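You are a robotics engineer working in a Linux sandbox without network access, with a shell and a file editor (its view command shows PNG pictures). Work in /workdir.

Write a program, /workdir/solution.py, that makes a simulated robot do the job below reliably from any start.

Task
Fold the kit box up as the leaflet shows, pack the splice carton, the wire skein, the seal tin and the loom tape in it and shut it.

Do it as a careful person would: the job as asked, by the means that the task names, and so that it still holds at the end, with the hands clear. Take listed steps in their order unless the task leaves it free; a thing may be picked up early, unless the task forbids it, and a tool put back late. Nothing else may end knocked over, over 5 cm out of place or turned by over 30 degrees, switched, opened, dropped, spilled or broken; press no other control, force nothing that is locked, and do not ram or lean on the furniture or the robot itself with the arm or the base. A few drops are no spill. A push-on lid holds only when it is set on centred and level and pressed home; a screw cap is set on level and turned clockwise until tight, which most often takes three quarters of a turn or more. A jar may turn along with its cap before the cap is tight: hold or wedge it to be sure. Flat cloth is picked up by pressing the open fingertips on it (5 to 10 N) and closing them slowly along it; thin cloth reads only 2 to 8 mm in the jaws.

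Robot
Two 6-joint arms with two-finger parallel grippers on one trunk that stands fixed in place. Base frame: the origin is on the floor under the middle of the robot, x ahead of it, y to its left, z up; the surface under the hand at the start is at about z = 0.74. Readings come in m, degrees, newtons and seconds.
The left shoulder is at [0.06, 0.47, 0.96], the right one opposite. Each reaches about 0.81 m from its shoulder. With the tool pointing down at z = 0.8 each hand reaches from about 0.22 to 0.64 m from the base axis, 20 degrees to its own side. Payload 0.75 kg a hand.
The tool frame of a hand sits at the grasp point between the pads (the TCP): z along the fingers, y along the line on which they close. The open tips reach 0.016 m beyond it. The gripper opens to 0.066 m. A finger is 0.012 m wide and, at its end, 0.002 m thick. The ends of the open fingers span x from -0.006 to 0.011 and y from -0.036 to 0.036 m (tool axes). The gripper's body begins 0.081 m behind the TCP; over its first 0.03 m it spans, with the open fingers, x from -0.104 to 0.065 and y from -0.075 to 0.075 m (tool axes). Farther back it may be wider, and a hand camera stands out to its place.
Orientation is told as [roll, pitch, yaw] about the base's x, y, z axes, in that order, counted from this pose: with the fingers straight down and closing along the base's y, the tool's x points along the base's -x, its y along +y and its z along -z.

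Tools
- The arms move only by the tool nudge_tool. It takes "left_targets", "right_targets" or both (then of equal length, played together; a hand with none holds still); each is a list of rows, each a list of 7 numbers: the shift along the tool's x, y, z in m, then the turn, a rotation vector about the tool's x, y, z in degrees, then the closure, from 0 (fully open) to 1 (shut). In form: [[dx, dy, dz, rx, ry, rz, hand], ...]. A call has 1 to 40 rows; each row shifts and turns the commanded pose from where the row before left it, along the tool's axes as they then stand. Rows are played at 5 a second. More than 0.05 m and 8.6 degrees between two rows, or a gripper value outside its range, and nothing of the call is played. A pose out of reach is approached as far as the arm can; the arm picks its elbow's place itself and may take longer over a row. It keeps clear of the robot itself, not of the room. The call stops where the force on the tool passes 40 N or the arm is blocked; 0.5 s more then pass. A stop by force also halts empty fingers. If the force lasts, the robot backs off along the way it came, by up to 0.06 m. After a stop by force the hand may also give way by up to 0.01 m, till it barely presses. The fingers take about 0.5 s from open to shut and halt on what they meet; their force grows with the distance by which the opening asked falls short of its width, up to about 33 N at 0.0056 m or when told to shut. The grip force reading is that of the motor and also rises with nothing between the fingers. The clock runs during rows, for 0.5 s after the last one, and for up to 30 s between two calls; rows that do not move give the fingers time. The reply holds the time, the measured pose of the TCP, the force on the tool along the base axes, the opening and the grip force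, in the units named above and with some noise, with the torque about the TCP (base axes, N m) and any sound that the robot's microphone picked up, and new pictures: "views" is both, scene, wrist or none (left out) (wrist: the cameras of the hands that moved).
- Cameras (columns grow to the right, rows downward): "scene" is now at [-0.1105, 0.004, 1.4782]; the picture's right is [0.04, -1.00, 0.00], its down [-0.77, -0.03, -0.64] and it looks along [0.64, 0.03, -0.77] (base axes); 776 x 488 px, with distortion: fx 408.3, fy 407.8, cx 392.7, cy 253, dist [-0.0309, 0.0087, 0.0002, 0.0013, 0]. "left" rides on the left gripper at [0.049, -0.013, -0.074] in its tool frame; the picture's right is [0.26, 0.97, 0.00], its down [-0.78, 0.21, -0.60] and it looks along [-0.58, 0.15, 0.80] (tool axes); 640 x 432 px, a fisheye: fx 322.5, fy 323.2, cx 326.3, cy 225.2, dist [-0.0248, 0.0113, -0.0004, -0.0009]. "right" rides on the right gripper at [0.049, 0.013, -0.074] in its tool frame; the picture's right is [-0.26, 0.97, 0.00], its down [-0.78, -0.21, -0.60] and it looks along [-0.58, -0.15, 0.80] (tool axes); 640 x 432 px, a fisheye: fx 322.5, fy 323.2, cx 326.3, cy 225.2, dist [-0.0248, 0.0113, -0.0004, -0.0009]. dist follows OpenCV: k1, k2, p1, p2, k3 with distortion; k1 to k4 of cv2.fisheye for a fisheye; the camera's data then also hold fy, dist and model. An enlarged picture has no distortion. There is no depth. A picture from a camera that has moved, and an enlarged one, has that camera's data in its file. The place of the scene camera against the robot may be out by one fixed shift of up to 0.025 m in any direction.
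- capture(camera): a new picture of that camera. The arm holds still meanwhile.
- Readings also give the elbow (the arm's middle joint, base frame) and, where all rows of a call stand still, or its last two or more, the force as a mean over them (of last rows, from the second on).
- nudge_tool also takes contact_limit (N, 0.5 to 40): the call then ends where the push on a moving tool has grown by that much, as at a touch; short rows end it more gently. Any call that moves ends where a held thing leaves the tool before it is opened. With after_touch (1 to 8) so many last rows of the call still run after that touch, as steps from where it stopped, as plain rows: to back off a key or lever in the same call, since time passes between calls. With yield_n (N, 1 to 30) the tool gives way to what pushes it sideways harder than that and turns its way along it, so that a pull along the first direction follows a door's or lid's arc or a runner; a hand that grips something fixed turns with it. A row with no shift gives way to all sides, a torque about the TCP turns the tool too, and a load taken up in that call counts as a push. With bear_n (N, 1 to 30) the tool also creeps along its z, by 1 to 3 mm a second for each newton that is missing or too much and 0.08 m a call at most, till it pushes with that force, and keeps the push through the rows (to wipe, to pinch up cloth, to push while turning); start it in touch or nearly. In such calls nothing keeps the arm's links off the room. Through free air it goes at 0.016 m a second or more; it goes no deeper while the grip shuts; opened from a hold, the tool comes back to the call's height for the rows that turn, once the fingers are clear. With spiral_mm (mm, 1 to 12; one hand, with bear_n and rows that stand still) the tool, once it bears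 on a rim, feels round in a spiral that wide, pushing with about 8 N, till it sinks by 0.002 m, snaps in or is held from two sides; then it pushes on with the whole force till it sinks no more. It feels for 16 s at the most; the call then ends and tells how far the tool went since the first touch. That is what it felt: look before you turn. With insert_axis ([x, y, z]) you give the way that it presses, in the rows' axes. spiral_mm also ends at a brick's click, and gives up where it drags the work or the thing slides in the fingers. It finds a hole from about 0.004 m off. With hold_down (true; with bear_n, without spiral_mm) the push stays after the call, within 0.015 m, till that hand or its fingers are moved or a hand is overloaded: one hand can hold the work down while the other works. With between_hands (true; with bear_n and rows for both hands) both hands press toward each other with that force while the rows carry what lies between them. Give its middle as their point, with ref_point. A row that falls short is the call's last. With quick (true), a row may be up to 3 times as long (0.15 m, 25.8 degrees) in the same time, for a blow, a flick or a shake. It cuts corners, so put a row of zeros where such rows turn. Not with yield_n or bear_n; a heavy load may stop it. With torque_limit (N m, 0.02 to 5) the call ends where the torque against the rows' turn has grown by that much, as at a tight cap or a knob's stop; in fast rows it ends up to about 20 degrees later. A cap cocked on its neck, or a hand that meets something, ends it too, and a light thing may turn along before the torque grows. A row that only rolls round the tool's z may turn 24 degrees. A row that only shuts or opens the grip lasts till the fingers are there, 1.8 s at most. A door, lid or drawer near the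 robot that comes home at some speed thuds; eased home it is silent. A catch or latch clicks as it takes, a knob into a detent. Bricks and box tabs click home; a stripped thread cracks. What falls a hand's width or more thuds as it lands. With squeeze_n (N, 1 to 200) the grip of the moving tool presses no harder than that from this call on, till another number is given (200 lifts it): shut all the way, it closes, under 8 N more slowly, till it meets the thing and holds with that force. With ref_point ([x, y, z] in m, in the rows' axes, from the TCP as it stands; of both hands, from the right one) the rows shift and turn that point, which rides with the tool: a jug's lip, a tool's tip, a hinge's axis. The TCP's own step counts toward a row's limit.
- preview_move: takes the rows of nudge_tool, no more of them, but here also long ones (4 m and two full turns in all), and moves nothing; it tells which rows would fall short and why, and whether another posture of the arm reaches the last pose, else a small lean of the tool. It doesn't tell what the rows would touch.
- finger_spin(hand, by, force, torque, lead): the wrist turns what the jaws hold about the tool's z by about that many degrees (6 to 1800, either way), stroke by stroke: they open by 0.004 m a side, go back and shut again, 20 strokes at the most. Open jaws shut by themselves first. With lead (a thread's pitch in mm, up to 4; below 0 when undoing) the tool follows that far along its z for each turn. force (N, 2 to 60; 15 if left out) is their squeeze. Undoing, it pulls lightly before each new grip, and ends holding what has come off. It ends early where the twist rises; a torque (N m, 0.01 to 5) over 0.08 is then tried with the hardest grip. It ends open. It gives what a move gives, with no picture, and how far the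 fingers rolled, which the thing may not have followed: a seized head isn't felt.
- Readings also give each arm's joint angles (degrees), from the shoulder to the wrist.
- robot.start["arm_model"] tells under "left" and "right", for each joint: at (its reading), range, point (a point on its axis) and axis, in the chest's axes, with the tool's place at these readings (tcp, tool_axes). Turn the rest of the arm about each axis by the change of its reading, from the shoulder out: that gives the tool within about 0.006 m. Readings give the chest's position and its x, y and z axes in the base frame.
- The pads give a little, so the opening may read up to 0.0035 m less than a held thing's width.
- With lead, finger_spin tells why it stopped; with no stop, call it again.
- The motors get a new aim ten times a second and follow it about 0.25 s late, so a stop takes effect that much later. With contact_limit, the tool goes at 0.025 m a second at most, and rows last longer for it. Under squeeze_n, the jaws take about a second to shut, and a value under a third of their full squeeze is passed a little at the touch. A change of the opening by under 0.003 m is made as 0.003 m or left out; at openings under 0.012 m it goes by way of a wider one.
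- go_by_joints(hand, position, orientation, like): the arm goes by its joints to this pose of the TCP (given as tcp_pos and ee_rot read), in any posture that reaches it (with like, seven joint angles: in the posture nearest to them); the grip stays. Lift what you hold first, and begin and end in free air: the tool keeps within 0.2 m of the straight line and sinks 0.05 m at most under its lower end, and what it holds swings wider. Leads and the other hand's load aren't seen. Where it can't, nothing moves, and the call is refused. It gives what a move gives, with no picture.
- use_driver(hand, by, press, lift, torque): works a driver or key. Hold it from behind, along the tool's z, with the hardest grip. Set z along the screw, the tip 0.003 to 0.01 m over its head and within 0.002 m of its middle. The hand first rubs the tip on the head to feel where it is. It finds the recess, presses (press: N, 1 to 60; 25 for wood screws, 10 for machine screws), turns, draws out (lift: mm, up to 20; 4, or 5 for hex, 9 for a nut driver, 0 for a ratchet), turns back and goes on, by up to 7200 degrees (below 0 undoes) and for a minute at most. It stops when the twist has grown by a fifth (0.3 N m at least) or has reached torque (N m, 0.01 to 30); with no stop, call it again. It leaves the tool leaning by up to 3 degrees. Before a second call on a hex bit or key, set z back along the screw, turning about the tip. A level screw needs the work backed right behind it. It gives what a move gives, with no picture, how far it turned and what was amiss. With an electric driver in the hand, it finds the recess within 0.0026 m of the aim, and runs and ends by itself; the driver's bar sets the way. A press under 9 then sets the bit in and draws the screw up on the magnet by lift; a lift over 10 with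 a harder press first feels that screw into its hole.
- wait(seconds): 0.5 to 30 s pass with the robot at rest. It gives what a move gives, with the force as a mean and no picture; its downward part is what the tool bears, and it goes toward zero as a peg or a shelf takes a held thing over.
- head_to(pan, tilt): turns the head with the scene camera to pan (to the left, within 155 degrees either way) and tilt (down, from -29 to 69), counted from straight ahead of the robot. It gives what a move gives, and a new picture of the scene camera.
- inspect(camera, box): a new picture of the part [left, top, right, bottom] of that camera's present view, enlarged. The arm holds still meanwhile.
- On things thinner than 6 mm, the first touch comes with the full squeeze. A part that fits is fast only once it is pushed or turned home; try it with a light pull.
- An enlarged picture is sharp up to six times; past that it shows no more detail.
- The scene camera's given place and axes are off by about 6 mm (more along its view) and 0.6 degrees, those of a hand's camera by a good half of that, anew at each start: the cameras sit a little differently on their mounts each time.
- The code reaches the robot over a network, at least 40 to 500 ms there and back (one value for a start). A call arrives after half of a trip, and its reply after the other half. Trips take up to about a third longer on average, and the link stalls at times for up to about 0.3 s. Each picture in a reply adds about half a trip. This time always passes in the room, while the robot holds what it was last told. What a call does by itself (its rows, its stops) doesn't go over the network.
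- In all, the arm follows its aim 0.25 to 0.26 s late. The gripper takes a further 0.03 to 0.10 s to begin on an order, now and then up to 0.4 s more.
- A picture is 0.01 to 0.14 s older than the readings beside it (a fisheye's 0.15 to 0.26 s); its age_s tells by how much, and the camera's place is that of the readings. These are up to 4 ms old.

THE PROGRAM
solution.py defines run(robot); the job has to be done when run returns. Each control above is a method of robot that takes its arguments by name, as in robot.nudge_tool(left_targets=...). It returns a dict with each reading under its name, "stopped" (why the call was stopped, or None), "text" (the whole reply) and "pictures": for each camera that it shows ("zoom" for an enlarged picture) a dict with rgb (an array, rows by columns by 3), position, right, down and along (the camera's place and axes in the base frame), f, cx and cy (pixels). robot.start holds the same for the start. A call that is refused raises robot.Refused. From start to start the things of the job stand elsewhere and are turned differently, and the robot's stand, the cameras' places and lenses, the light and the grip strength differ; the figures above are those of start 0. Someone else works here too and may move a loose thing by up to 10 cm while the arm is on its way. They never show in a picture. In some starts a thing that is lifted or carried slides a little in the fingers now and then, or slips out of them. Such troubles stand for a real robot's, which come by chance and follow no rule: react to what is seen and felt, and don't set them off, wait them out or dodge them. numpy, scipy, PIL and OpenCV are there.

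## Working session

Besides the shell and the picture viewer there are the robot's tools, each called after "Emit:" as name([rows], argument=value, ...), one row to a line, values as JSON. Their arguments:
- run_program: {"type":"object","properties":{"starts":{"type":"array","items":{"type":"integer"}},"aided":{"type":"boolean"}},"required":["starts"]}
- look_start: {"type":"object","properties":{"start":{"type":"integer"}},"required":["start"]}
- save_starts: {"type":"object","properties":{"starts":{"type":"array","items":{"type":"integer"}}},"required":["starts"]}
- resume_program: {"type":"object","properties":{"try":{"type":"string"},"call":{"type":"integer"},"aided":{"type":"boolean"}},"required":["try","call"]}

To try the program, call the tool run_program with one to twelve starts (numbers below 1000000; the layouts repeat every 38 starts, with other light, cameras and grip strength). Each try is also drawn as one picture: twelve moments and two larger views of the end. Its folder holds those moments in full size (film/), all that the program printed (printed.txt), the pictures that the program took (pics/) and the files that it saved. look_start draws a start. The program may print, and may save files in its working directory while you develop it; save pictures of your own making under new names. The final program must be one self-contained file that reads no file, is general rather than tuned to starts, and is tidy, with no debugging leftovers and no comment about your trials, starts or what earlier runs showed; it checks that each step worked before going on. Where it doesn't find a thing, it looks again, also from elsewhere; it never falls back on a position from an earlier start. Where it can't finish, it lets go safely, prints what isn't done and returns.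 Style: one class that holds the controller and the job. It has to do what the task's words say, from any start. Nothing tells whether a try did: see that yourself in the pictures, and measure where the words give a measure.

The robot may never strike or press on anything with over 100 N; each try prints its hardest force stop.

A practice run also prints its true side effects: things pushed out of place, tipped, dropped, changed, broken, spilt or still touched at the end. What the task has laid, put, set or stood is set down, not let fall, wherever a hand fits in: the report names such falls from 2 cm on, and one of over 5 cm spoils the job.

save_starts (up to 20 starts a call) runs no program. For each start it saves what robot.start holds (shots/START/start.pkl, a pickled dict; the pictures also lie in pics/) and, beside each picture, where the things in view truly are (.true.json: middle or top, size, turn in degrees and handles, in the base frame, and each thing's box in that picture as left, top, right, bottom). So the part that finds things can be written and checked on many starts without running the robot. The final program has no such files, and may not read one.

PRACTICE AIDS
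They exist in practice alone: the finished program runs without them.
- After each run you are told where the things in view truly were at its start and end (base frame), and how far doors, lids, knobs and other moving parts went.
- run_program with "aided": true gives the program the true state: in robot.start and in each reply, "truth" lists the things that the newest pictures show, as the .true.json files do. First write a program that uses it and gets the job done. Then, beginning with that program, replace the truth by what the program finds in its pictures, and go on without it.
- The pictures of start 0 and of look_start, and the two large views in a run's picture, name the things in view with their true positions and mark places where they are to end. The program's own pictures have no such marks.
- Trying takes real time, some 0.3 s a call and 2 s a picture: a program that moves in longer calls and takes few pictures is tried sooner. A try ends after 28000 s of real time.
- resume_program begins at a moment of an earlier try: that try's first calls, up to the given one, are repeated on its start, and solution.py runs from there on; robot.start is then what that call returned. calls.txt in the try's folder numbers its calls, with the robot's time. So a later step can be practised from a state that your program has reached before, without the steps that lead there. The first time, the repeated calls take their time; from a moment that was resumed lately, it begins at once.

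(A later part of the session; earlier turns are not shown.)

```bash
cd /workdir && cat src/g_job.py src/z_dev.py
```

```text
    # ------------------------------------------------------------------------------------- job

    def stand(self, work):
        """Where the box stands for each part of the work: in reach of both hands, and far enough from the table's edge."""
        s = self.mirror[1, 1]
        inset, least, most, y, yaw = {'near side': (128, 385, 500, -50 * s, 0), 'tray': (125, 385, 430, -50 * s, 0),
                                      'lid': (100, 410, 450, 80 * s, 0), 'packing': (85, 400, 450, -50, 25 * s),
                                      'shutting': (90, 410, 450, -20 * s, 0)}[work]
        return {'x': np.clip(self.edge + inset, least, most), 'y': y, 'yaw': yaw}

    def astray(self, work):
        return max(abs(self.box[key] - value) * (4 if key == 'yaw' else 1) for key, value in self.stand(work).items())

    def clear_space(self):
        """Sets aside the things that lie where the blank and the hands have to pass."""
        tray = self.stand('tray')
        axes, origin = self.frame(tray)
        x, y, _ = np.moveaxis((GRID - origin) @ axes, -1, 0)
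        needed = abs(x) < np.interp(y, (-311, -310, -60, -40, 490, 500, 610, 611), (-1, 250, 250, 170, 170, 60, 60, -1))
        for share in np.linspace(0, 1, 8):
            axes, origin = self.frame({key: value + share * (self.box[key] - value) for key, value in tray.items()})
            needed |= off_blank((GRID - origin) @ axes) < 5
        self.find_things()
        for name, thing in THINGS.items():
            place, radius = self.places[name], thing.body.length / 2
            away = np.linalg.norm(GRID[..., :2] - place[:2], axis=2)
            if (needed & (away < radius)).any():
                room = distance_transform_edt(self.table & ~needed, CELL)
                for other in set(THINGS) - {name}:
                    apart = np.linalg.norm(GRID[..., :2] - self.places[other][:2], axis=2)
                    room = np.minimum(room, apart - THINGS[other].body.length / 2 - 20)
                far = np.linalg.norm(GRID[..., :2] - self.arm['left' if place[1] > 0 else 'right'].shoulder[:2], axis=2)
                cost = away + 8 * np.maximum(abs(far - 430) - 140, 0) + 40 * np.maximum(radius + 12 - room, 0)
                self.carry(name, self.local(GRID.reshape(-1, 3)[cost.argmin()] + TABLE_Z * Z), range(0, 360, 30))

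    def centre_box(self, work, *creases):
        """Slides the box to where it stands for that work, with the fingertips of one hand on each end."""
        for leeway in (14, 14, 20, 28):
            self.park(*HANDS)
            self.look(*creases)
            if self.astray(work) < leeway:
                return
            spots = {self.front: np.array([0, -40 if self.box['front wall'] > 12 else -165, CARD]), self.rear: np.array([30, 210, CARD])}
            for hand, spot in spots.items():
                self.hold(hand, *spot[:2], self.pressing(hand, spot).axes, 8)
            beyond = {key: value + 0.25 * (value - self.box[key]) for key, value in self.stand(work).items()}  # the box trails
            self.follow({hand: partial(self.pressing, hand, spot, 8) for hand, spot in spots.items()}, beyond, 10, 1)
            for hand in HANDS:
                self.withdraw(hand, 80 * Z)
            self.box.update(self.stand(work))
        raise RuntimeError('the box does not slide into place')

    def work(self, hand, creases, next_move, tries):
        """Looks at the creases and makes the move that next_move picks for what is seen, until it picks none."""
        for left in range(tries, -1, -1):
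            self.look(*creases)
            move = next_move()
            if move is None:
                return
            if left:
                move()
                self.park(hand)
        raise RuntimeError(f'the {creases[0]} does not take its fold')

    def raise_side(self, side):
        def next_move():
            if self.box[side] > 72:
                return None
            if self.box[side] > 16:
                return partial(self.push_over, self.front, side, -70 * Y, stance, 148)
            if self.box[ear] > 15:
                return partial(self.lever_side, self.front, side, ear)
            return partial(self.scoop_ear, self.front, ear)

        s, ear = PANELS[side].out[0], side.replace('side', 'front ear')
        stance = [(55, -s * 90, -s * 6, 18 + 7 * s), (88, -s * 18, 0, 8), (120, -s * 18, 0, 8), (145, -s * 35, 0, 5)]
        self.centre_box('tray' if s > 0 else side, side, ear)
        self.hold(self.rear, -s * 15, 25, tool(70, 10, -27))
        self.work(self.front, (side, ear), next_move, 7)
        self.withdraw(self.rear, 100 * Z)

    def turn_ears(self, hand, stances, least, angle):
        def next_move():
            return next((partial(self.push_ear, hand, ear, axes, angle) for ear, axes in stances.items() if self.box[ear] < least), None)

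        self.work(hand, (*stances, *SIDES), next_move, 4)

    def turn_back_ears(self):
        self.centre_box('tray', *SIDES, *EARS)
        self.hold(self.front, 0, -50, tool(-70, 10, 25))
        self.turn_ears(self.rear, {'far back ear': tool(0, 12, -15), 'near back ear': tool(0, 0, -10)}, 80, 160)
        self.withdraw(self.front, 100 * Z)

    def fold_front(self):
        """Turns the front ears in and rolls the front wall over them."""
        def roll():
            self.roll_front(self.front)
            self.seat_tabs(self.front)

        def next_move():
            if self.box['front wall'] > 82 and self.box['wall top'] + self.box['inner wall'] > 160:
                return None
            if self.box['front wall'] < 14:
                return partial(self.scoop_front, self.front)
            return next((partial(self.tap_side, self.front, side) for side in SIDES if self.box[side] < 79), roll)

        self.centre_box('tray', *SIDES, *EARS, *FRONT)
        self.hold(self.rear, 0, 55, tool(70, 10, -22), 13)
        if self.box['front wall'] < 14:
            self.turn_ears(self.front, dict.fromkeys(EARS[:2], tool(0, 0, 8)), 74, 150)
        self.work(self.front, (*FRONT, *SIDES), next_move, 8)
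        self.press_wall(self.front)
        self.withdraw(self.rear, 100 * Z)

    def fold_lid(self):
        """Stands the back wall up and turns the wings and the flap in, while one hand holds the box."""
        def next_move():
            bent, raised = [wing for wing in WINGS if self.box[wing] > 30], self.box['back wall'] + self.box['lid'] > 25
            loose = [wing for wing in WINGS if self.box[wing] < 84]
            if bent == WINGS and loose:
                return partial(self.flatten_wing, loose[0], 174)
            if not raised:
                return self.raise_lid
            for wing in WINGS:
                if wing not in bent:
                    s = PANELS[wing].out[0]
                    return partial(self.bend, self.rear, wing, s * 110 * X + 293 * Y, turn(Z * -10 * s) @ level, {wing: 100}, {wing: 54})
            if self.box['flap'] < 38:
                return partial(self.bend, self.rear, 'flap', 346 * Y - 20 * X, level,
                               dict(zip(COVER, (35, 12, 100))), dict(zip(COVER, (40, 14, 54))))
            return None

        level = turn(X * -90) @ tool(0)
        self.park(*HANDS)
        self.look()
        self.grip_front()
        self.work(self.rear, (*COVER, *WINGS), next_move, 12)
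        self.leave_box('packing')

    def pack(self):
        """Sets each thing on the box's floor, clear of where the wings and the flap come down."""
        for _ in range(4):
            self.find_things()
            self.look(*COVER)
            outside = [name for name, thing in THINGS.items()
                       if abs(self.local(solid(thing.body, self.places[name]))[:, :2] - (0, 3)).max() > 85]
            if not outside:
                return
            for name in outside:
                self.carry(name, self.mirror @ np.r_[THINGS[name].slot, CARD] + 4 * Y, (90, -90))
                self.look(*COVER)
        raise RuntimeError('not all things lie in the box')

    def shut(self):
        for _ in range(3):
            self.park(*HANDS)
            self.look(*COVER)
            if self.box['back wall'] + self.box['lid'] > 175:
                return
            if self.astray('shutting') > 20:
                self.grip_front()
                self.leave_box('shutting')
                self.look(*COVER)
            self.lower_lid()
            self.tuck_flap()
        raise RuntimeError('the lid does not stay shut')

    def let_go(self):
        """Sets down what a hand carries, opens the fingers and draws both hands clear."""
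        for hand in (self.rear, self.front):
            with suppress(RuntimeError, self.robot.Refused):
                if self.holds(hand):
                    self.withdraw(hand, (GRIP_HEIGHT + CARD - self.where(hand)[2]) * Z)
            with suppress(RuntimeError, self.robot.Refused):
                way = self.way_of(hand)
                if way.point[2] < 250:
                    gap = min(OPEN, 1000 * self.reading[hand + '_finger_gap'] + 22)
                    self.move(hand, [Way(way.point, way.axes, gap)], settle=3, squeeze_n=200)
                    self.withdraw(hand, -60 * way.axes[:, 2], 40 * Z)
        with suppress(RuntimeError, self.robot.Refused):
            self.park(*HANDS)

    def steps(self):
        return {'finding the blank': self.calibrate,
                'making room': self.clear_space,
                'raising the far side': partial(self.raise_side, 'far side'),
                'raising the near side': partial(self.raise_side, 'near side'),
                'turning the back ears in': self.turn_back_ears,
                'rolling the front wall over its ears': self.fold_front,
                'folding the lid': self.fold_lid,
                'packing the things': self.pack,
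                'shutting the box': self.shut}

    def run(self):
        to_do = self.steps()
        for title, step in list(to_do.items()):
            for _ in range(4):
                try:
                    step()
                    del to_do[title]
                    break
                except (RuntimeError, self.robot.Refused) as trouble:
                    print(f'Trouble in {title}: {trouble}.')
                    self.let_go()
            else:
                print(f'Not done: {", ".join(to_do)}.')
                return
        print('The box is folded, packed and shut.')


import pickle, copy, json, sys
np.set_printoptions(precision=1,suppress=True,linewidth=200)
def short(n): return ''.join(w[0] for w in n.split()[:-1])+n.split()[-1][:1 if ' ' in n else 2].upper()+('i' if 'wing' in n else '')
class Counter:
    def __init__(s,robot,job,n): s.r=robot; s.job=job; s.n=n; s.start=robot.start; s.Refused=robot.Refused; s.last=robot.start
    def __getattr__(s,name):
        def f(**kw):
            s.n+=1; s.last=getattr(s.r,name)(**kw); return s.last
        return f
class Dev(BoxJob):
    verbose=True; clicks=0
    def __init__(s,robot,start=None):
        st=pickle.loads(bytes.fromhex(STATE)) if STATE else None
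        robot=Counter(robot,s,st['n'] if st else 0)
        if st:
            s.__dict__.update(st); s.robot=robot; s.reading=robot.start; s.scene=s.scene_ and View({**s.scene_[0],'rgb':np.zeros((488,776,3),'u1')},*s.scene_[1:])
            s.aim={h:Aim(*a) for h,a in s.aim_.items()}
            if s.edge: s.table=(GRID[...,0]>s.edge)&(GRID[...,0]<s.leaflet)&(abs(GRID[...,1])<500)
        else:
            super().__init__(robot); s.shown={}; s.cam0={k:v for k,v in robot.start['pictures']['scene'].items() if k!='rgb'}
        s.states={}; s.log=[]
    def save(s):
        s.meas={h:s.read_joints(h) for h in HANDS}; s.scene_=s.scene and ({k:v for k,v in s.scene.picture.items() if k!='rgb'},*s.scene[1:]); s.aim_={h:tuple(a) for h,a in s.aim.items()}; s.n=s.robot.n; s.states[s.n]=copy.deepcopy({k:v for k,v in s.__dict__.items() if k not in('robot','reading','states','log','verbose','arm','aim','scene','table')}); s.states[s.n]['arm_']={h:tuple(a) for h,a in s.arm.items()}; f=open('states.pkl','ab'); pickle.dump({s.n:s.states.pop(s.n)},f); f.close()
    def __getattr__(s,k):
        if k=='arm': s.arm={h:Arm(*a) for h,a in s.__dict__['arm_'].items()}; return s.arm
        raise AttributeError(k)
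    def truth(s):
        T=s.robot.last.get('truth') or []; b=[t for t in T if t['name']=='kit box']; m=s.mirror[1,1]; out={}; piv=[]
        for t in T:
            if 'now' in t and t['name'].startswith('kit box'):
                n=t['name'][8:].replace('left','near' if m>0 else 'far').replace('right','far' if m>0 else 'near').replace('lid ',''); out[n]=t['now']; piv.append((n,np.array(t['pivot'])*1000))
        K=(['x','y','yaw'] if b else [])+[k for k in('back wall','lid') if k not in out and ('flap' in out or 'lid' in out)]
        if K:
            old={**s.box,**{k:v for k,v in s.shown.items() if k in CREASES}}
            def res(v):
                box={**old,**out,**dict(zip(K,v))}; A,o=s.frame(box)
                return np.concatenate([[(box[k]-old[k])/30 for k in K]]+([o+A@on_panel(box,'floor',NONE)-np.array(b[0]['centre'])*1000,[(v[2]-b[0]['yaw']+90)%180-90]] if b else [])+[o+A@on_panel(box,n,PANELS[n].hinge)-p for n,p in piv if PANELS[n].parent=='floor' or n in('lid','flap')])
            out.update(zip(K,map(float,least_squares(res,[old[k] for k in K]).x)))
            if b: out['tilt']=b[0]['tilt']
        return out
    def say(s,*txt):
        with open('trace.txt','a') as f: print(s.robot.n,*txt,file=f)
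    def note(s,txt):
        t=s.truth(); ch={k:v for k,v in t.items() if abs(v-s.shown.get(k,0))>1.4}; s.shown.update(ch)
        s.say(txt,'|',' '.join(f'{short(k)}={v:.0f}' for k,v in ch.items()))
    def play(s,paths,settle=0,**kw):
        try: super().play(paths,settle,**kw)
        finally:
            f=sys._getframe(1)
            while f.f_code.co_name in('move','follow'): f=f.f_back
            txt='  '+f.f_code.co_name[:7]
            for h in paths:
                p=s.way_of(h,s.read_joints(h)).point; I=lambda v:','.join('%d'%round(x) for x in v)
                txt+=f" {h[0]} {I(p)} e{I(p-s.way_of(h).point)} F{I(s.reading[h+'_wrist_force'])} g{s.reading[h+'_finger_gap']*1000:.1f}"
            extra=[l for l in s.reading['text'].split('\n') if not l.startswith(('left_','right_','time_s','chest','head','left joints','right joints','stops so far'))]
            if extra and 'views' not in kw: txt+=' !!'+str(extra)[:300]
            s.note(txt); s.save()
    def wait(s,t): super().wait(t); s.save()
    def fit_box(s,view,creases):
        before=dict(s.box); wrong=super().fit_box(view,creases); t=s.truth()
        s.say('LOOK %.3f'%wrong,' '.join(f'{short(k)}={s.box[k]:.0f}'+(f'({s.box[k]-t[k]:+.0f})' if k in t else '') for k in('x','y','yaw',*creases)))
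        pic={**view.picture,'rgb':cv2.imencode('.png',view.picture['rgb'])[1]}
        with open('looks.pkl','ab') as f: pickle.dump(dict(n=s.robot.n,view=(pic,*view[1:]),before=before,after=dict(s.box),creases=creases,truth=t,shown=dict(s.shown),mirror=s.mirror,joints={h:s.read_joints(h)+s.offset[h] for h in HANDS}),f)
        s.save(); return wrong
    def find_things(s):
        try: super().find_things()
        finally: s.say('THINGS',*[f'{k[-4:]} {v}' for k,v in s.places.items()]); s.save()
    def aim_at(s,hand,name,*a):
        g=super().aim_at(hand,name,*a); s.say('AIM',name,s.places[name],[(t['centre'],t['yaw']) for t in s.robot.last.get('truth') or [] if t['name']==name],'->',g[1].point,'lean %.0f'%(np.arccos(-g[0].axes[2,2]-1e-9)/DEG)); return g
    def map_table(s):
        super().map_table(); s.say('CAL edge',s.edge,'leaflet',s.leaflet.min(),s.offset,s.mount['scene'])
    def let_go(s):
        s.say('TROUBLE',sys.exc_info()[1]); s.troubles+=1
        if s.scene and s.edge: s.pic()
        if s.troubles>s.patience: raise SystemExit
        super().let_go()
    def pic(s,margin=10): s.zoom(np.vstack(s.on_box(s.box,SLABS)),margin); s.note('PIC'); s.save()
    def steps(s):
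        def wrap(t,f):
            def g(): s.save(); s.say('STEP',t,'t=%.0f'%s.reading['time_s']); f()
            return g
        return {t:wrap(t,f) for t,f in list(super().steps().items())[s.part]}
    def go(s,first=0,last=99,patience=2):
        s.part=slice(first,last+1); s.patience=patience; s.troubles=0
        try: s.run()
        except SystemExit: print('gave up at',s.robot.n)
for _n in('scoop_ear','scoop_front','lever_side','push_over','push_ear','tap_side','roll_front','seat_tabs','press_wall','raise_lid','bend','flatten_wing','lower_lid','tuck_flap','rake','carry'):
    def _f(s,*a,_n=_n,**k): s.say('DO',_n,*[x for x in a if isinstance(x,str) and x not in HANDS]); return getattr(BoxJob,_n)(s,*a,**k)
    setattr(Dev,_n,_f)
```

```bash
cd /workdir && cat src/f_things.py src/d_look.py
```

```text
    # ---------------------------------------------------------------------------------- things

    def reaches(self, hand, way):
        """Whether the arm takes the waypoint with ease, and clear of the leaflet."""
        joints, (axes, origin) = self.joints_for(hand, way), self.frame()
        return ((joints > JOINT_LOW + 16).all() and (joints < JOINT_HIGH - 4).all() and joints[4] > 18
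                and not self.at_leaflet(origin + (way.point + BODY @ way.axes.T) @ axes.T))

    def obstacles(self, but):
        """Points on the box and on the other things, in the box frame."""
        return self.local(np.vstack(self.on_box(self.box, FACES) + [
            solid(THINGS[name].body, place) for name, place in self.places.items() if name != but]))

    def pressing(self, hand, point, force=0):
        """The waypoint at which the shut fingers press on a point, leaning away from the shoulder as its distance asks."""
        away = (point - self.local(self.arm[hand].shoulder))[:2]
        lean = np.interp(np.linalg.norm(away), (540, 720), (0, 45))
        return Way(point, turn(Z * bearing(away)) @ tool(0, lean), 0, -force * Z)

    def rake(self, hand, name):
        """Draws a thing toward the shoulder, with the fingertips on its top."""
        top = self.local(np.r_[self.places[name][:2], TABLE_Z + THINGS[name].body.top])
        way = self.pressing(hand, top, 4)
        self.approach(hand, self.pressing(hand, top + 12 * Z), 50 * Z)
        self.bear(hand, [way] + [way._replace(point=top + far * unit((self.local(self.arm[hand].shoulder) - top) * (1, 1, 0)))
                                 for far in (20, 45, 70, 95)])
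        self.withdraw(hand, 70 * Z)

    def grips(self, hand, name, target, headings):
        """The waypoints at which to take a thing and to set it down, or None. The tool leans along the thing's length."""
        def ways(point, turns, axes, gap):
            each = [Way(point, turn(Z * heading) @ axes, gap) for heading in turns]
            return [way for way in each if all(self.reaches(hand, way._replace(point=point + up * Z)) for up in (0, 70))]

        def effort(pair):
            first, last = (self.joints_for(hand, way) for way in pair)
            return abs(first - last)[3:].sum() + abs(first[5]) + 500 * sum(fouls(way, obstacles, -3) for way in pair)

        body, (x, y, yaw), obstacles = THINGS[name].body, self.places[name], self.obstacles(name)
        source = self.local(np.array([x, y, TABLE_Z + GRIP_HEIGHT]))
        source[2] += CARD * (abs(source[:2]).max() < 90)
        turns = bearing(turn(Z * yaw)[:, 0] @ self.frame()[0]) + np.arange(0, 360, 180 if body.length > body.width else 15)
        for lean in (0, 7, 14):
            pairs = [pair for axes in (tool(0, lean), tool(180, lean)) for pair in product(
                ways(source, turns, axes, OPEN), ways(target + GRIP_HEIGHT * Z, headings, axes, body.width + 9))]
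            if pairs:
                return min(pairs, key=effort)
        return None

    def track(self, hand, name, first, last):
        """The lowest way for a carried thing over the box and the other things, straight or round their far side."""
        obstacles, shoulder, tracks = self.obstacles(name), self.local(self.arm[hand].shoulder), []
        for aside in (0, 40, 80, 120):
            points = np.linspace(first, last, 25)
            out = (points - shoulder) * (1, 1, 0)
            far = np.linalg.norm(out, axis=1)
            points += out * (np.clip(580 - far, 0, aside * sin(np.linspace(0, 180, 25))) / far)[:, None]
            apart = np.linalg.norm(points[:, None, :2] - obstacles[:, :2], axis=2) - THINGS[name].body.length / 2
            points[:, 2] = np.maximum((obstacles[:, 2] + np.interp(apart, (10, 60), (22, -200))).max(1), 30)
            tracks.append(points)
        return min(tracks, key=lambda points: (points[:, 2] ** 2).mean())

    def aim_at(self, hand, name, target, headings):
        """Brings the hand over a thing, by the hand's own camera. Returns the waypoints to take it and to set it down."""
        for _ in range(5):
            grips = self.grips(hand, name, target, headings)
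            if grips is None:
                self.rake(hand, name)
            else:
                self.play({hand: self.swing(hand, self.joints_for(hand, backed(grips[0], 90)), OPEN)}, 2, views='wrist')
                place = find_thing(self.hand_view(hand, self.reading['pictures'][hand], self.read_joints(hand)), name)
                if place is not None:
                    moved, self.places[name] = np.linalg.norm((place - self.places[name])[:2]), place
                    grips = self.grips(hand, name, target, headings)
                    if moved < 25 and grips:
                        return grips
                    continue
            self.find_things()
        raise RuntimeError(f'the {name} cannot be taken where it lies')

    def carry(self, name, target, headings):
        """Takes a thing with a light grip and sets it down at the target, turned to one of the headings."""
        hand = 'left' if self.places[name][1] > 0 else 'right'
        take, put = self.aim_at(hand, name, target, headings)
        self.approach(hand, backed(take, 25), -55 * take.axes[:, 2])
        self.move(hand, [take])
        self.move(hand, [take._replace(gap=0)], settle=5, squeeze_n=8)
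        if not self.holds(hand):
            raise RuntimeError(f'the fingers missed the {name}')
        track = self.track(hand, name, take.point, put.point)
        lift, over = self.line(hand, [Way(track[0], take.axes, 0)], 15), Way(track[-1], put.axes, 0)
        self.play({hand: lift + self.swing(hand, self.joints_for(hand, over), 0, lift[-1][0], track)}, loaded=True)
        self.move(hand, [put._replace(gap=0, force=-Z)], loaded=True)
        self.move(hand, [put], settle=3, squeeze_n=200)
        self.withdraw(hand, 75 * Z)
        axes, origin = self.frame()
        self.places[name] = np.r_[(origin + axes @ target)[:2], bearing(axes @ put.axes[:, 0])]
        self.park(hand)

    def holds(self, hand):
        """Whether the shut fingers have one of the things between them."""
        return self.aim[hand].gap == 0 and self.reading[hand + '_finger_gap'] > 0.025

    # --------------------------------------------------------------------------------- looking

    def scene_view(self, picture):
        told = as_told(picture)
        return View(picture, told.position + self.mount['scene'][:3], turn(self.mount['scene'][3:]) @ told.axes)

    def hand_view(self, hand, picture, joints):
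        tip, axes, _ = forward(self.arm[hand], joints + self.offset[hand])
        return View(picture, tip + axes @ self.mount[hand][:3], axes @ turn(self.mount[hand][3:]))

    def fit_errors(self, scene, shots, place):
        """Finds the joints' and the cameras' errors with which all pictures show the blank's outline in one place."""
        edges = {hand: [card_edges(picture) for picture, _ in shots[hand]] for hand in HANDS}
        lines = [card_edges(scene, 1000), *edges['left'], *edges['right']]
        told, corners = {}, {}
        for hand in HANDS:
            poses = [(as_told(picture), *forward(self.arm[hand], joints)) for picture, joints in shots[hand]]
            told[hand] = np.median([np.r_[(view.position - tip) @ axes, turn_vector(axes.T @ view.axes)]
                                    for view, tip, axes, _ in poses], axis=0)
            corners[hand] = tip_corners([picture for picture, _ in shots[hand]], told[hand])

        def misses(values):
            moved, (self.mount['scene'], *errors) = place + values[:3], values[3:].reshape(5, 6)
            views = [self.scene_view(scene)]
            for hand, offset, mount in zip(HANDS, errors[::2], errors[1::2]):
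                aim = told[hand][3:] + mount[3:]
                self.offset[hand], self.mount[hand] = offset, np.r_[seen_from(corners[hand] @ turn(aim).T) + mount[:3], aim]
                views += [self.hand_view(hand, *shot) for shot in shots[hand]]
            points = [onto_plane(view.position, seen @ view.axes.T, CARD) for view, seen in zip(views, lines)]
            blur = [np.ones(len(points[0]))] + [np.maximum(((on - view.position) ** 2).sum(1) / 250 ** 2, 1)
                                                for view, on in zip(views[1:], points[1:])]
            return off_blank((np.vstack(points) - moved * (1, 1, 0)) @ turn(Z * moved[2])) / np.concatenate(blur)

        spread = np.array([40, 40, 4] + [15, 15, 15, 0.6, 0.6, 0.6] + [1.2, 0.3, 0.5, 3, 3, 3, 0.5, 0.5, 0.5, 0.4, 0.4, 0.4] * 2)
        values, miss = robust_fit(misses, spread, np.r_[np.geomspace(50, 1.5, 14), 1.5, 1.5])
        if np.median(abs(miss)) > 1.2:
            raise RuntimeError('the pictures of the blank do not agree')
        return place + values[:3]

    def on_box(self, box, shapes):
        """Where points of the panels, given as on the flat blank, lie in the base frame."""
        axes, origin = self.frame(box)
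        return [origin + (points @ rotation.T + shift) @ axes.T
                for points, (rotation, shift) in zip(shapes.values(), (panel_frame(box, name) for name in shapes))]

    def fit_box(self, view, creases):
        """Fits the box's place and these creases to its outline and its dark cut edges.
        Returns the share of the box at which the picture and the fit disagree."""
        def likeness(box):
            if not all(-25 * (name in EARS) - 6 < box[name] < 125 for name in creases):
                return -np.inf
            return (evidence[covered(view, self.on_box(box, SLABS))].sum()
                    + 70 * sample(seams, project(view, np.vstack(self.on_box(box, RIMS)))).sum()
                    - sum(min(abs(box[name] - self.box[name]), 20) for name in creases))

        masks, pixel = colours(view.picture), np.linalg.norm(self.frame()[1] - view.position) / view.picture['f']
        evidence = np.where(masks['card'], 1, np.where(masks['dark'], 0, -1)).astype('f4') * pixel ** 2
        seams = cv2.morphologyEx(masks['light'], cv2.MORPH_BLACKHAT, np.ones((int(3 / pixel) * 2 + 1,) * 2))
        seams = cv2.GaussianBlur(np.clip(seams - 0.1, 0, 0.6) * ~masks['table'], (0, 0), 1.5 / pixel)
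        slides = [{'x': 0.5}, {'y': 0.5}, {'yaw': 0.2}]
        folds = [{name: 1} for name in creases] + [{first: 1, second: -1} for chain in (FRONT, COVER)
                                                   for first, second in combinations(chain, 2) if {first, second} <= set(creases)]
        rounds = [*((slides, step, 3) for step in (48, 24, 12, 6)), (folds, 4, 8), (slides + folds, 4, 3), (slides + folds, 2, 3),
                  (folds, 3, 30), *((slides + folds, step, 2) for step in (3, 2, 1, 1, 0.5))]
        guesses = [self.box, {**self.box, **{name: self.seen[name] for name in creases}}]
        self.box = max((climb(likeness, guess, rounds) for guess in guesses[guesses[0] == guesses[1]:]), key=likeness)
        self.seen = dict(self.box)
        cover, (_, patches) = covered(view, self.on_box(self.box, SLABS)), cv2.connectedComponents(masks['card'].astype('u1'))
        return np.where(cover, masks['table'], masks['card'] & np.isin(patches, patches[cover])).sum() / cover.sum()

    def zoom(self, points, margin):
        """An enlarged view of the part of the scene that holds these points."""
        pixels = project(self.scene, points)
        part = np.clip([pixels.min(0) - margin, pixels.max(0) + margin], 0, self.scene.picture['rgb'].shape[1::-1])
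        return self.scene_view(self.robot.inspect(camera='scene', box=[int(v) for v in part.ravel()])['pictures']['zoom'])

    def look(self, *creases):
        """Measures the box's place and these creases. Where the box is not well in view, it looks again."""
        for margin in (18, 60, 18):
            view = self.zoom(np.vstack(self.on_box(self.box, SLABS)), margin)
            wrong = self.fit_box(view, creases)
            cover = covered(view, self.on_box(self.box, SLABS))
            if wrong < 0.03 and cover.sum() == cover[3:-3, 3:-3].sum() and margin < 60:
                return
        raise RuntimeError('the box does not look as it should')

    def calibrate(self):
        """Finds the blank and views it with all cameras, which tells their errors and those of the arms."""
        self.park(*HANDS)
        self.scene = as_told(self.robot.head_to(pan=0, tilt=52)['pictures']['scene'])
        seen, *place = find_blank(self.scene)
        if seen < 0.6:
            raise RuntimeError('the blank is not in sight')
        blank = np.vstack(self.on_box({**FLAT, **dict(zip(('x', 'y', 'yaw'), place))}, SLABS))
        scene, shots = self.zoom(blank, 15).picture, {hand: [] for hand in HANDS}
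        middle = np.clip(place[1] + 120 * cos(place[2]), -60, 60)
        for x, y, z, yaw, lean_x, lean_y in SURVEY:
            self.play({hand: self.swing(hand, inverse(self.arm[hand], np.array([x, middle - s * y, TABLE_Z + z]),
                                                      tool(s * yaw, lean_x, s * lean_y)), OPEN)
                       for hand, s in zip(HANDS, (-1, 1))}, 2, views='wrist')
            for hand in HANDS:
                shots[hand].append((self.reading['pictures'][hand], self.read_joints(hand)))
        self.park(*HANDS)
        self.box.update(zip(('x', 'y', 'yaw'), self.fit_errors(scene, shots, np.array(place))))
        if cos(self.box['yaw']) < 0:
            self.mirror, self.front, self.rear = np.diag([1.0, -1, 1]), 'left', 'right'
            self.box['yaw'] = self.box['yaw'] % 360 - 180
        self.scene = self.scene_view(self.scene.picture)
        self.map_table()

    def map_table(self):
        """Finds the table's near edge and, for each y, the x at which the leaflet stands."""
        masks = {colour: from_above(self.scene, mask) > 0.5 for colour, mask in colours(self.scene.picture).items()}
        x, y, _ = np.moveaxis(GRID, -1, 0)
        top = (masks['table'] | masks['card'])[:, abs(y[0]) < 400].mean(1)
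        self.edge = x[(top < 0.5) & (x[:, 0] < self.box['x']), 0].max(initial=x.min())
        _, patches = cv2.connectedComponents((masks['white'] & (x > self.box['x'])).astype('u1'))
        leaflet = patches == 1 + np.bincount(patches.ravel(), minlength=2)[1:].argmax()
        self.leaflet = minimum_filter1d(np.where(leaflet, x, x.max()).min(0), 15)
        self.table = (x > self.edge) & (x < self.leaflet) & (abs(y) < 500)

    def find_things(self):
        """Looks over the table, part by part, for the four things. Those not seen, it seeks with the arms elsewhere."""
        self.places = {}
        for aside in (0, 25, -25):
            self.park(*HANDS, aside=aside)
            for y in (-440, 0, 440):
                view = self.zoom(solid(Shape(560, 560, 0, 0, True), (490, y, 0)), 0)
                found = {name: find_thing(view, name) for name in THINGS if name not in self.places}
                self.places.update({name: place for name, place in found.items() if place is not None})
                if len(self.places) == len(THINGS):
                    return
        raise RuntimeError('not in sight: ' + ', '.join(name for name in THINGS if name not in self.places))
```

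```bash
cd /workdir && cat src/b_vision.py; cat dev/tr.sh; ls runs | tail -12; cat dev/mk2.py
```

```text
# ------------------------------------------------------------------------------------ pictures

View = namedtuple('View', 'picture position axes')  # axes: the picture's right and down, and the line of sight
CELL = 3.0
GRID = np.moveaxis(np.mgrid[150:900:CELL, -750:750:CELL, 0:1][..., 0], 0, -1)  # the table, seen from above


def as_told(picture):
    axes = Rotation.from_matrix(np.transpose([picture[key] for key in ('right', 'down', 'along')])).as_matrix()
    return View(picture, 1000 * np.array(picture['position']), axes)


def project(view, points):
    """Pixels of points in the base frame."""
    lens, seen = view.picture, (points - view.position) @ view.axes
    flat = seen[..., :2] / np.maximum(seen[..., 2:], 1)
    if lens.get('model') == 'fisheye':
        radius = np.linalg.norm(flat, axis=-1, keepdims=True) + 1e-9
        flat = flat * np.arctan(radius) / radius
    if 'dist' in lens:
        square = (flat ** 2).sum(-1, keepdims=True)
        flat = flat * (1 + square * (lens['dist'][0] + square * lens['dist'][1]))
    return flat * (lens['f'], lens.get('fy', lens['f'])) + (lens['cx'], lens['cy'])


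def rays(lens, pixels):
    """Lines of sight, in the camera's axes."""
    flat = (pixels - (lens['cx'], lens['cy'])) / (lens['f'], lens.get('fy', lens['f']))
    if 'dist' in lens and len(flat):
        model = cv2.fisheye if lens.get('model') == 'fisheye' else cv2
        flat = model.undistortPoints(flat[:, None], np.eye(3), np.array(lens['dist']))[:, 0]
    return np.c_[flat, np.ones(len(flat))]


def sample(image, pixels):
    return map_coordinates(image, [pixels[..., 1], pixels[..., 0]], order=1)


def from_above(view, image, height=0):
    return cv2.remap(image.astype('f4'), project(view, GRID + (TABLE_Z + height) * Z).astype('f4'), None, cv2.INTER_LINEAR)


def colours(picture):
    """Masks of the things' colours. The green table sets the exposure and the white balance."""
    red, green, blue = np.moveaxis(cv2.GaussianBlur(picture['rgb'].astype('f4'), (0, 0), 0.7) + 10, -1, 0)
    table = (red < 0.82 * green) & (red > 0.55 * green) & (blue < green) & (green > 65)
    if table.any():
        gain = [np.median(green[table] / channel[table]) for channel in (red, blue)]
        red, blue = red * gain[0] * 0.69, blue * gain[1] * 0.8
    light = np.maximum(red, green) / (np.median(green[table]) if table.any() else 115)
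    warm, cool = np.log(red / green), np.log(blue / green)
    return {'light': light,
            'table': (warm < -0.2) & (warm > -0.58) & (cool < 0) & (cool > -0.4),
            'card': (warm > -0.02) & (warm < 0.6) & (warm - cool > 0.22) & (cool > -0.56) & (light > 0.4),
            'white': (abs(warm - 0.03) < 0.12) & (abs(cool) < 0.12) & (light > 1.2),
            'dark': (warm > -0.17) & (cool > -0.15) & (light < 0.75),
            'yellow': (warm > -0.1) & (warm < 0.6) & (cool < -0.58) & (light > 0.7),
            'red': warm > 0.65,
            'green': (warm < -0.62) & (cool < -0.42) & (light > 0.9)}


def card_edges(picture, count=250):
    """Lines of sight to places where the card's face ends against the table."""
    masks = colours(picture)
    red = cv2.GaussianBlur(picture['rgb'][..., 0], (0, 0), 1)
    rows, columns = np.nonzero(cv2.Canny(red, 30, 60, L2gradient=True))
    inward = np.c_[cv2.Sobel(red, cv2.CV_32F, 1, 0, ksize=7)[rows, columns], cv2.Sobel(red, cv2.CV_32F, 0, 1, ksize=7)[rows, columns]]
    inward /= np.linalg.norm(inward, axis=1, keepdims=True) + 1
    pixels = np.c_[columns, rows]
    found = np.all([sample(mask.astype('f4'), pixels + step * inward) > 0.5 for mask, steps in
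                    ((masks['card'] & (masks['light'] > 0.9), (3, 7, 12)), (masks['table'], (-9, -13))) for step in steps], axis=0)
    return rays(picture, pixels[found][::found.sum() // count + 1])


def tip_corners(pictures, mount):
    """Lines of sight of a hand's camera to the four corners of the open fingers' ends."""
    rows, columns = np.nonzero(np.percentile([colours(picture)['light'] for picture in pictures], 75, axis=0) < 0.7)
    lines = rays(pictures[0], np.c_[columns, rows])
    turned = lines @ turn(mount[3:]).T
    x, y, z = (mount[:3] + turned * (np.sign(turned[:, 1:2]) * OPEN / 2 - mount[1]) / turned[:, 1:2]).T
    near = (abs(x) < 20) & (abs(z) < 35)
    return lines[[np.argmax(np.where(near & (y * corner[1] > 0), z + np.sign(corner[0]) * x, -99)) for corner in CORNERS]]


def seen_from(lines):
    """The place on the tool from which the fingers' corners lie along these lines."""
    across = np.array([np.eye(3) - np.outer(unit(line), unit(line)) for line in lines])
    return np.linalg.solve(across.sum(0), np.einsum('nij,nj->i', across, CORNERS))


def onto_plane(position, directions, height):
    return position + directions * ((TABLE_Z + height - position[..., 2:]) / np.minimum(directions[..., 2:], -0.05))


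def find_blank(view):
    """Place and turn of the flat blank in a picture of the whole table, and how much of it is seen there."""
    card = from_above(view, colours(view.picture)['card'])
    patch = np.moveaxis(np.mgrid[-130:131, -130:131, 0:1][..., 0], 0, -1) * CELL
    fits = []
    for yaw in range(-180, 180, 4):
        off = off_blank(patch @ turn(Z * yaw))
        score = cv2.filter2D(card, -1, (2.0 * (off < 0) - (off < 15)) / (off < 0).sum(), borderType=cv2.BORDER_CONSTANT)
        fits.append((score.max(), *GRID.reshape(-1, 3)[score.argmax(), :2], yaw))
    return max(fits)


def robust_fit(misses, spread, scales):
    """Values, expected within spread of zero, that make misses(values) small; each round forgives less."""
    values = np.zeros(len(spread))
    for scale in scales:
        miss = misses(values)
        slopes = np.array([misses(values + step) - miss for step in np.diag(spread) / 20]) * 20
        weighed = slopes / (1 + (miss / scale) ** 2) ** 2 / (6 * scale) ** 2
        values -= spread * np.linalg.solve(weighed @ slopes.T + np.eye(len(spread)), weighed @ miss + values / spread)
    return values, misses(values)


def covered(view, solids):
    """The part of the picture that convex solids cover."""
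    drawn = np.zeros(view.picture['rgb'].shape[:2], 'u1')
    for points in solids:
        cv2.fillConvexPoly(drawn, cv2.convexHull((16 * project(view, points)).astype('i4')), 1, shift=4)
    return drawn.view(bool)


def climb(score, best, rounds):
    """Improves a dict of values. Each round tries each of its changes by so many steps either way."""
    for changes, step, count in rounds:
        for change in changes:
            best = max(({**best, **{key: best[key] + i * step * share for key, share in change.items()}}
                        for i in sorted(range(-count, count + 1), key=abs)), key=score)
    return best


def find_thing(view, name):
    """Place and turn of a thing, or None where the picture does not show it whole."""
    def share(colour, near, far):
        ring = (near <= radius) & (radius < far)
        return cv2.filter2D(from_above(view, masks[colour], mark.top), -1, ring / ring.sum())

    def extent(points):
        return (points @ directions).max(0)

    (_, colour, mark, _), masks = THINGS[name], colours(view.picture)
    radius = np.hypot(*np.mgrid[-20:21, -20:21]) * CELL - mark.length / 2
    score = (share(colour, -99, 0) - share(colour, 4, 10)) * (share('dark', 2, 9) if colour == 'card' else 1)
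    middle = GRID.reshape(-1, 3)[score.argmax()]
    near = covered(view, [solid(Shape(*[1.5 * mark.length] * 2, mark.foot, mark.top), middle)])
    count, patches = cv2.connectedComponents(masks[colour].astype('u1'))
    inside = np.bincount(patches[near & masks[colour]], minlength=count)
    rows, columns = np.nonzero(((inside > 0.8 * np.bincount(patches.ravel())) & (inside > near.sum() / 100))[patches])
    if len(rows) < 20 or score.max() < 0.1:
        return None
    directions = np.array([turn(Z * angle)[0] for angle in range(0, 360, 15)]).T
    seen = extent(onto_plane(view.position, rays(view.picture, np.c_[columns, rows]) @ view.axes.T, mark.top))
    fit = min((least_squares(lambda place: extent(onto_plane(view.position, solid(mark, place) - view.position, mark.top)) - seen,
                             middle + yaw * Z) for yaw in (0, 60, 120)), key=lambda fit: fit.cost)
    return fit.x if abs(fit.fun.mean()) < 5 and fit.fun.std() < mark.length / 25 else None
#!/bin/bash
# tr.sh run_start from to [all]
f=$(ls -d /workdir/runs/*start$1/trace.txt /workdir/runs/$1/trace.txt 2>/dev/null| tail -1)
if [ -z "$4" ]; then awk -v a=${2:-0} -v b=${3:-9999} '$1>=a && $1<=b && ($2 ~ /^[A-Z]/ || /!!/)' $f | cut -c1-${W:-170}; else awk -v a=$2 -v b=$3 '$1>=a && $1<=b' $f | cut -c1-${W:-170}; fi
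082_start23
082_start28
082_start3
082_start36
082_start7
083_start20
083_start23
083_start7
084_start20
084_start23
084_start31
084_start7
import sys,pickle,glob,os
st=''
if len(sys.argv)>2:
    f=open(glob.glob(f'/workdir/runs/{sys.argv[1]}/states.pkl')[0],'rb'); S={}
    while f.peek(1): S.update(pickle.load(f))
    st=pickle.dumps(S[int(sys.argv[2])]).hex()
src=''.join(open(f).read() for f in sorted(glob.glob('/workdir/src/[a-x]_*.py')))
open('/workdir/solution.py','w').write(src+f'\nSTATE="{st}"\n'+open('/workdir/src/z_dev.py').read()+sys.stdin.read())
import runpy; runpy.run_path('/workdir/solution.py'); print('built')
```

```bash
cd /workdir && W=200 dev/tr.sh 20 209 232 a; echo; W=200 dev/tr.sh 7 181 200 a; echo;  W=200 dev/tr.sh 31 211 230 a
```

```text
209   withdra r -118,-60,98 e2,0,2 F1,0,-2 g0.0 | nfE=84 nS=84
210   park r 39,-373,240 e-1,0,-2 F-3,-1,0 g0.0 | 
211 LOOK 0.003 X=387(+7) Y=-47(-1) YA=0(-0) fW=23(-2) wT=-4 iW=10 fS=80(+4) nS=82(-1)
211 DO roll_front
212   approac r 4,-229,15 e4,1,7 F-13,-10,24 g65.5 | 
213   roll_fr r 2,-128,74 e2,0,3 F-2,-2,1 g65.5 | iW=6 wT=7 fW=85 ffE=88 nfE=89
214   roll_fr r 3,-82,32 e3,4,13 F-6,-8,21 g56.2 | wT=48 fW=92 iW=41 ffE=107 nfE=105 fS=83
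215   roll_fr r -8,-87,18 e-8,2,-8 F5,7,13 g42.1 | fW=87 iW=83 wT=58 nfE=89 ffE=89 nS=87 fS=87
217   roll_fr r -2,-85,15 e-2,0,1 F-2,-4,5 g26.6 | iW=101 fW=89 wT=56
217 DO seat_tabs
218   seat_ta r -1,-93,13 e-1,0,-1 F4,4,-4 g8.6 | iW=119 fW=90 wT=61
219   seat_ta r -2,-93,10 e-1,0,-3 F4,4,13 g8.6 | 
220   seat_ta r -4,-92,10 e-3,1,0 F-1,0,-2 g65.9 | fW=51 iW=68 wT=34 nfE=84 ffE=85 nS=84 fS=80
221   withdra r -4,-93,81 e-3,1,1 F-1,0,-2 g65.9 | 
222   park r 37,-374,241 e-3,-1,-1 F0,1,-1 g65.9 | 
223 LOOK 0.002 X=388(+6) Y=-47(-1) YA=0(-0) fW=48(-3) wT=71 iW=32(-36) fS=84(+3) nS=83(-1)
223 DO roll_front
224   approac r -2,-205,45 e-2,2,1 F-1,-1,1 g65.9 | X=382
225   roll_fr r -5,-125,72 e-5,3,2 F-2,-1,1 g65.9 | 
226   roll_fr r 17,-114,21 e0,0,0 F2,3,2 g52.9 !!['stopped in row 9 (right hand): the force on the tool passed its limit at 49 N (the readings are from after the stop); the commanded pose is now the m
226 TROUBLE a move was cut short (stopped in row 9 (right hand): the force on the tool passed its limit at 49 N (the readings are from after the stop); the commanded pose is now the measured one)
227 PIC | 
228   let_go l 10,63,8 e4,-1,4 F1,-2,0 g22.0 | X=389 Y=-33
229   withdra l -5,87,99 e-1,1,0 F0,0,-2 g22.0 | 
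230   let_go r 18,-111,25 e0,3,4 F-3,2,6 g64.8 | 
231   withdra r 18,-162,102 e2,-5,-1 F0,0,-2 g65.9 | 
232   park l 43,461,240 e-2,2,-2 F0,0,-2 g22.0 r 37,-377,243 e-1,-5,1 F0,0,-1 g65.9 | 
232 STEP rolling the front wall over its ears t=496

181   withdra l -118,-60,96 e1,0,0 F0,0,-2 g0.0 | nS=84
182   park l -5,-381,238 e-3,0,-2 F-2,1,-1 g0.0 | 
183 LOOK 0.003 X=412(-2) Y=41(+2) YA=-1(+0) fW=23(-2) wT=6(+5) iW=0 fS=79(+4) nS=82(-2)
183 DO roll_front
184   approac l -1,-229,14 e-1,1,5 F-10,6,16 g65.7 | 
185   roll_fr l 2,-130,73 e2,-1,2 F-2,3,2 g65.7 | iW=7 wT=8 fW=84 ffE=88
186   roll_fr l 1,-81,25 e1,5,6 F2,-2,8 g55.5 | fW=90 wT=85 iW=14 ffE=109 nfE=100 nS=90 fS=91
187   roll_fr l 0,-85,27 e0,4,1 F9,-8,19 g42.5 | fW=82 wT=84 iW=32 ffE=97 nfE=89
189   roll_fr l 1,-85,17 e1,0,3 F-2,2,4 g28.2 | iW=66 fW=88 wT=88 ffE=90 fS=89
189 DO seat_tabs
190   seat_ta l 1,-92,17 e1,1,3 F1,-1,-3 g11.2 | iW=105 fW=90 wT=70
191   seat_ta l -4,-93,10 e-5,-1,-7 F6,-8,8 g10.5 | iW=108
192   seat_ta l -4,-92,12 e0,1,2 F3,-3,-2 g66.0 | 
193   withdra l -5,-94,81 e-2,-1,0 F0,0,-2 g66.0 | 
194   park l -4,-384,236 e-3,-2,-3 F0,0,-2 g66.0 | 
195 LOOK 0.001 X=411(-3) Y=42(+3) YA=-0(+0) fW=90(+1) wT=90(+20) iW=90(-18) fS=90(+2) nS=87(-1)
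195 DO press_wall
196   approac l -1,-91,65 e-1,0,3 F1,-2,1 g49.9 | iW=63 wT=47 fW=51 nfE=87 ffE=85 nS=84 fS=80
197   press_w l -2,-91,51 e-2,0,-1 F2,-2,27 g49.6 | iW=74 wT=50 fW=48 ffE=89 nS=90 fS=90
198   withdra l -1,-93,123 e-1,-2,1 F0,0,-2 g49.9 | iW=64 wT=47 nS=84 fS=80 ffE=85
199   withdra r -2,55,103 e-2,1,0 F-1,0,-2 g0.0 | 
199 STEP folding the lid t=432
200   park l -2,-383,236 e-4,-2,-4 F2,0,0 g49.9 r 14,459,239 e-1,2,-3 F0,0,-2 g0.0 | 

211   withdra r -121,-62,97 e-1,-2,1 F-1,0,-2 g0.0 | nfE=86 nS=84
212   park r 25,-370,239 e-1,-1,-2 F-2,0,0 g0.0 | 
213 LOOK 0.004 X=425(+3) Y=-46(+3) YA=-3(+1) fW=22(-2) wT=-2 iW=9 fS=82(+4) nS=82(-2)
213 DO roll_front
214   approac r 1,-232,15 e1,-1,7 F-9,-6,16 g66.0 | 
215   roll_fr r 1,-131,74 e1,-3,3 F-2,-3,1 g65.8 | iW=7 wT=8 fW=83 ffE=88 nfE=88
216   roll_fr r 1,-84,24 e1,1,4 F1,0,6 g54.7 | fW=85 wT=92 iW=14 ffE=99 nfE=93 nS=90 fS=92
217   roll_fr r -4,-89,22 e-4,0,-4 F10,6,13 g41.8 | wT=73 iW=60 ffE=91 nfE=89 X=421
220   roll_fr r 0,-85,17 e0,0,3 F-4,-4,6 g27.4 | fW=90 wT=91 nfE=92 fS=90
220 DO seat_tabs
221   seat_ta r 0,-93,17 e0,0,3 F1,1,-1 g8.2 | iW=110 wT=70 ffE=90 nfE=90 nS=88
222   seat_ta r -4,-94,9 e-5,-1,-8 F6,5,8 g9.2 | iW=102 wT=79
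223   seat_ta r -6,-92,10 e-2,2,1 F3,2,-2 g65.8 | 
224   withdra r -7,-92,80 e-3,2,1 F1,0,-1 g65.8 | 
225   park r 26,-370,240 e-1,-1,-1 F1,0,-1 g65.8 | 
226 LOOK 0.002 X=424(+3) Y=-46(+3) YA=-4(+0) fW=90(+1) wT=90(+12) iW=90(-10) fS=92(+3) nS=86(-2)
226 DO press_wall
227   approac r -2,-87,64 e-2,4,2 F1,0,2 g49.8 | 
228   press_w r -4,-90,51 e-4,1,-1 F2,1,29 g49.6 !!['heard: click, click'] | wT=90 iW=89
229   withdra r -3,-88,122 e-3,3,0 F0,-1,-1 g49.8 | 
230   withdra l -1,55,101 e-1,1,-2 F0,0,-2 g0.0 | 
230 STEP folding the lid t=498
```

```bash
cd /workdir && ls runs | tr '\n' ' '; ls dev; for r in 066 069 070; do for d in runs/${r}_*; do echo == $d; ls $d | tr '\n' ' '; done; done
```

```text
003_start1 004_start1 005_start23 005_start8 006_start18 006_start23 007_start23 008_start23 009_start23 010_start23 011_start23 012_start23 013_start23 014_start23 015_start23 016_start23 017_start23 018_start23 019_start23 020_start23 021_start23 022_start23 023_start23 024_start23 025_start23 026_start23 027_start23 028_start23 029_start23 030_start23 031_start23 032_start23 033_start23 034_start23 035_start23 036_start23 037_start23 038_start23 039_start23 040_start23 041_start23 043_start23 044_start18 044_start23 045_start23 046_start23 047_start23 048_start23 049_start23 050_start23 051_start23 052_start23 053_start23 054_start23 055_start23 056_start23 057_start23 058_start23 059_start23 060_start23 061_start23 062_start23 063_start23 064_start23 065_start23 066_start23 067_start23 068_start23 069_start23 070_start23 071_start23 072_start23 073_start23 074_start23 075_start23 076_start23 077_start23 078_start23 079_start23 080_start23 081_start23 082_start20 082_start23 082_start28 082_start3 082_start36 082_start7 083_start20 083_start23 083_start7 084_start20 084_start23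 084_start31 084_start7 cal.pkl
cal0.py
cal1.py
cal2.py
cur.py
ed.py
env.py
evl.py
geom0.py
kin.py
last.sh
layouts.py
lib0.py
lib1.py
lib2.py
looks.py
m.png
m2.png
mk.py
mk2.py
mock.py
mock2.py
mock3.py
mont.py
old_tuck.py
rect.py
s_sides.py
stiff.py
t.py
t2.py
t3.py
tr.sh
true_pose.json
vis0.py
== runs/066_start23
calls.txt film film.png pics printed.txt solution.py states.pkl == runs/069_start23
calls.txt film film.png log.pkl pics printed.txt solution.py states.pkl == runs/070_start23
calls.txt film film.png log.pkl pics printed.txt solution.py states.pkl 
```

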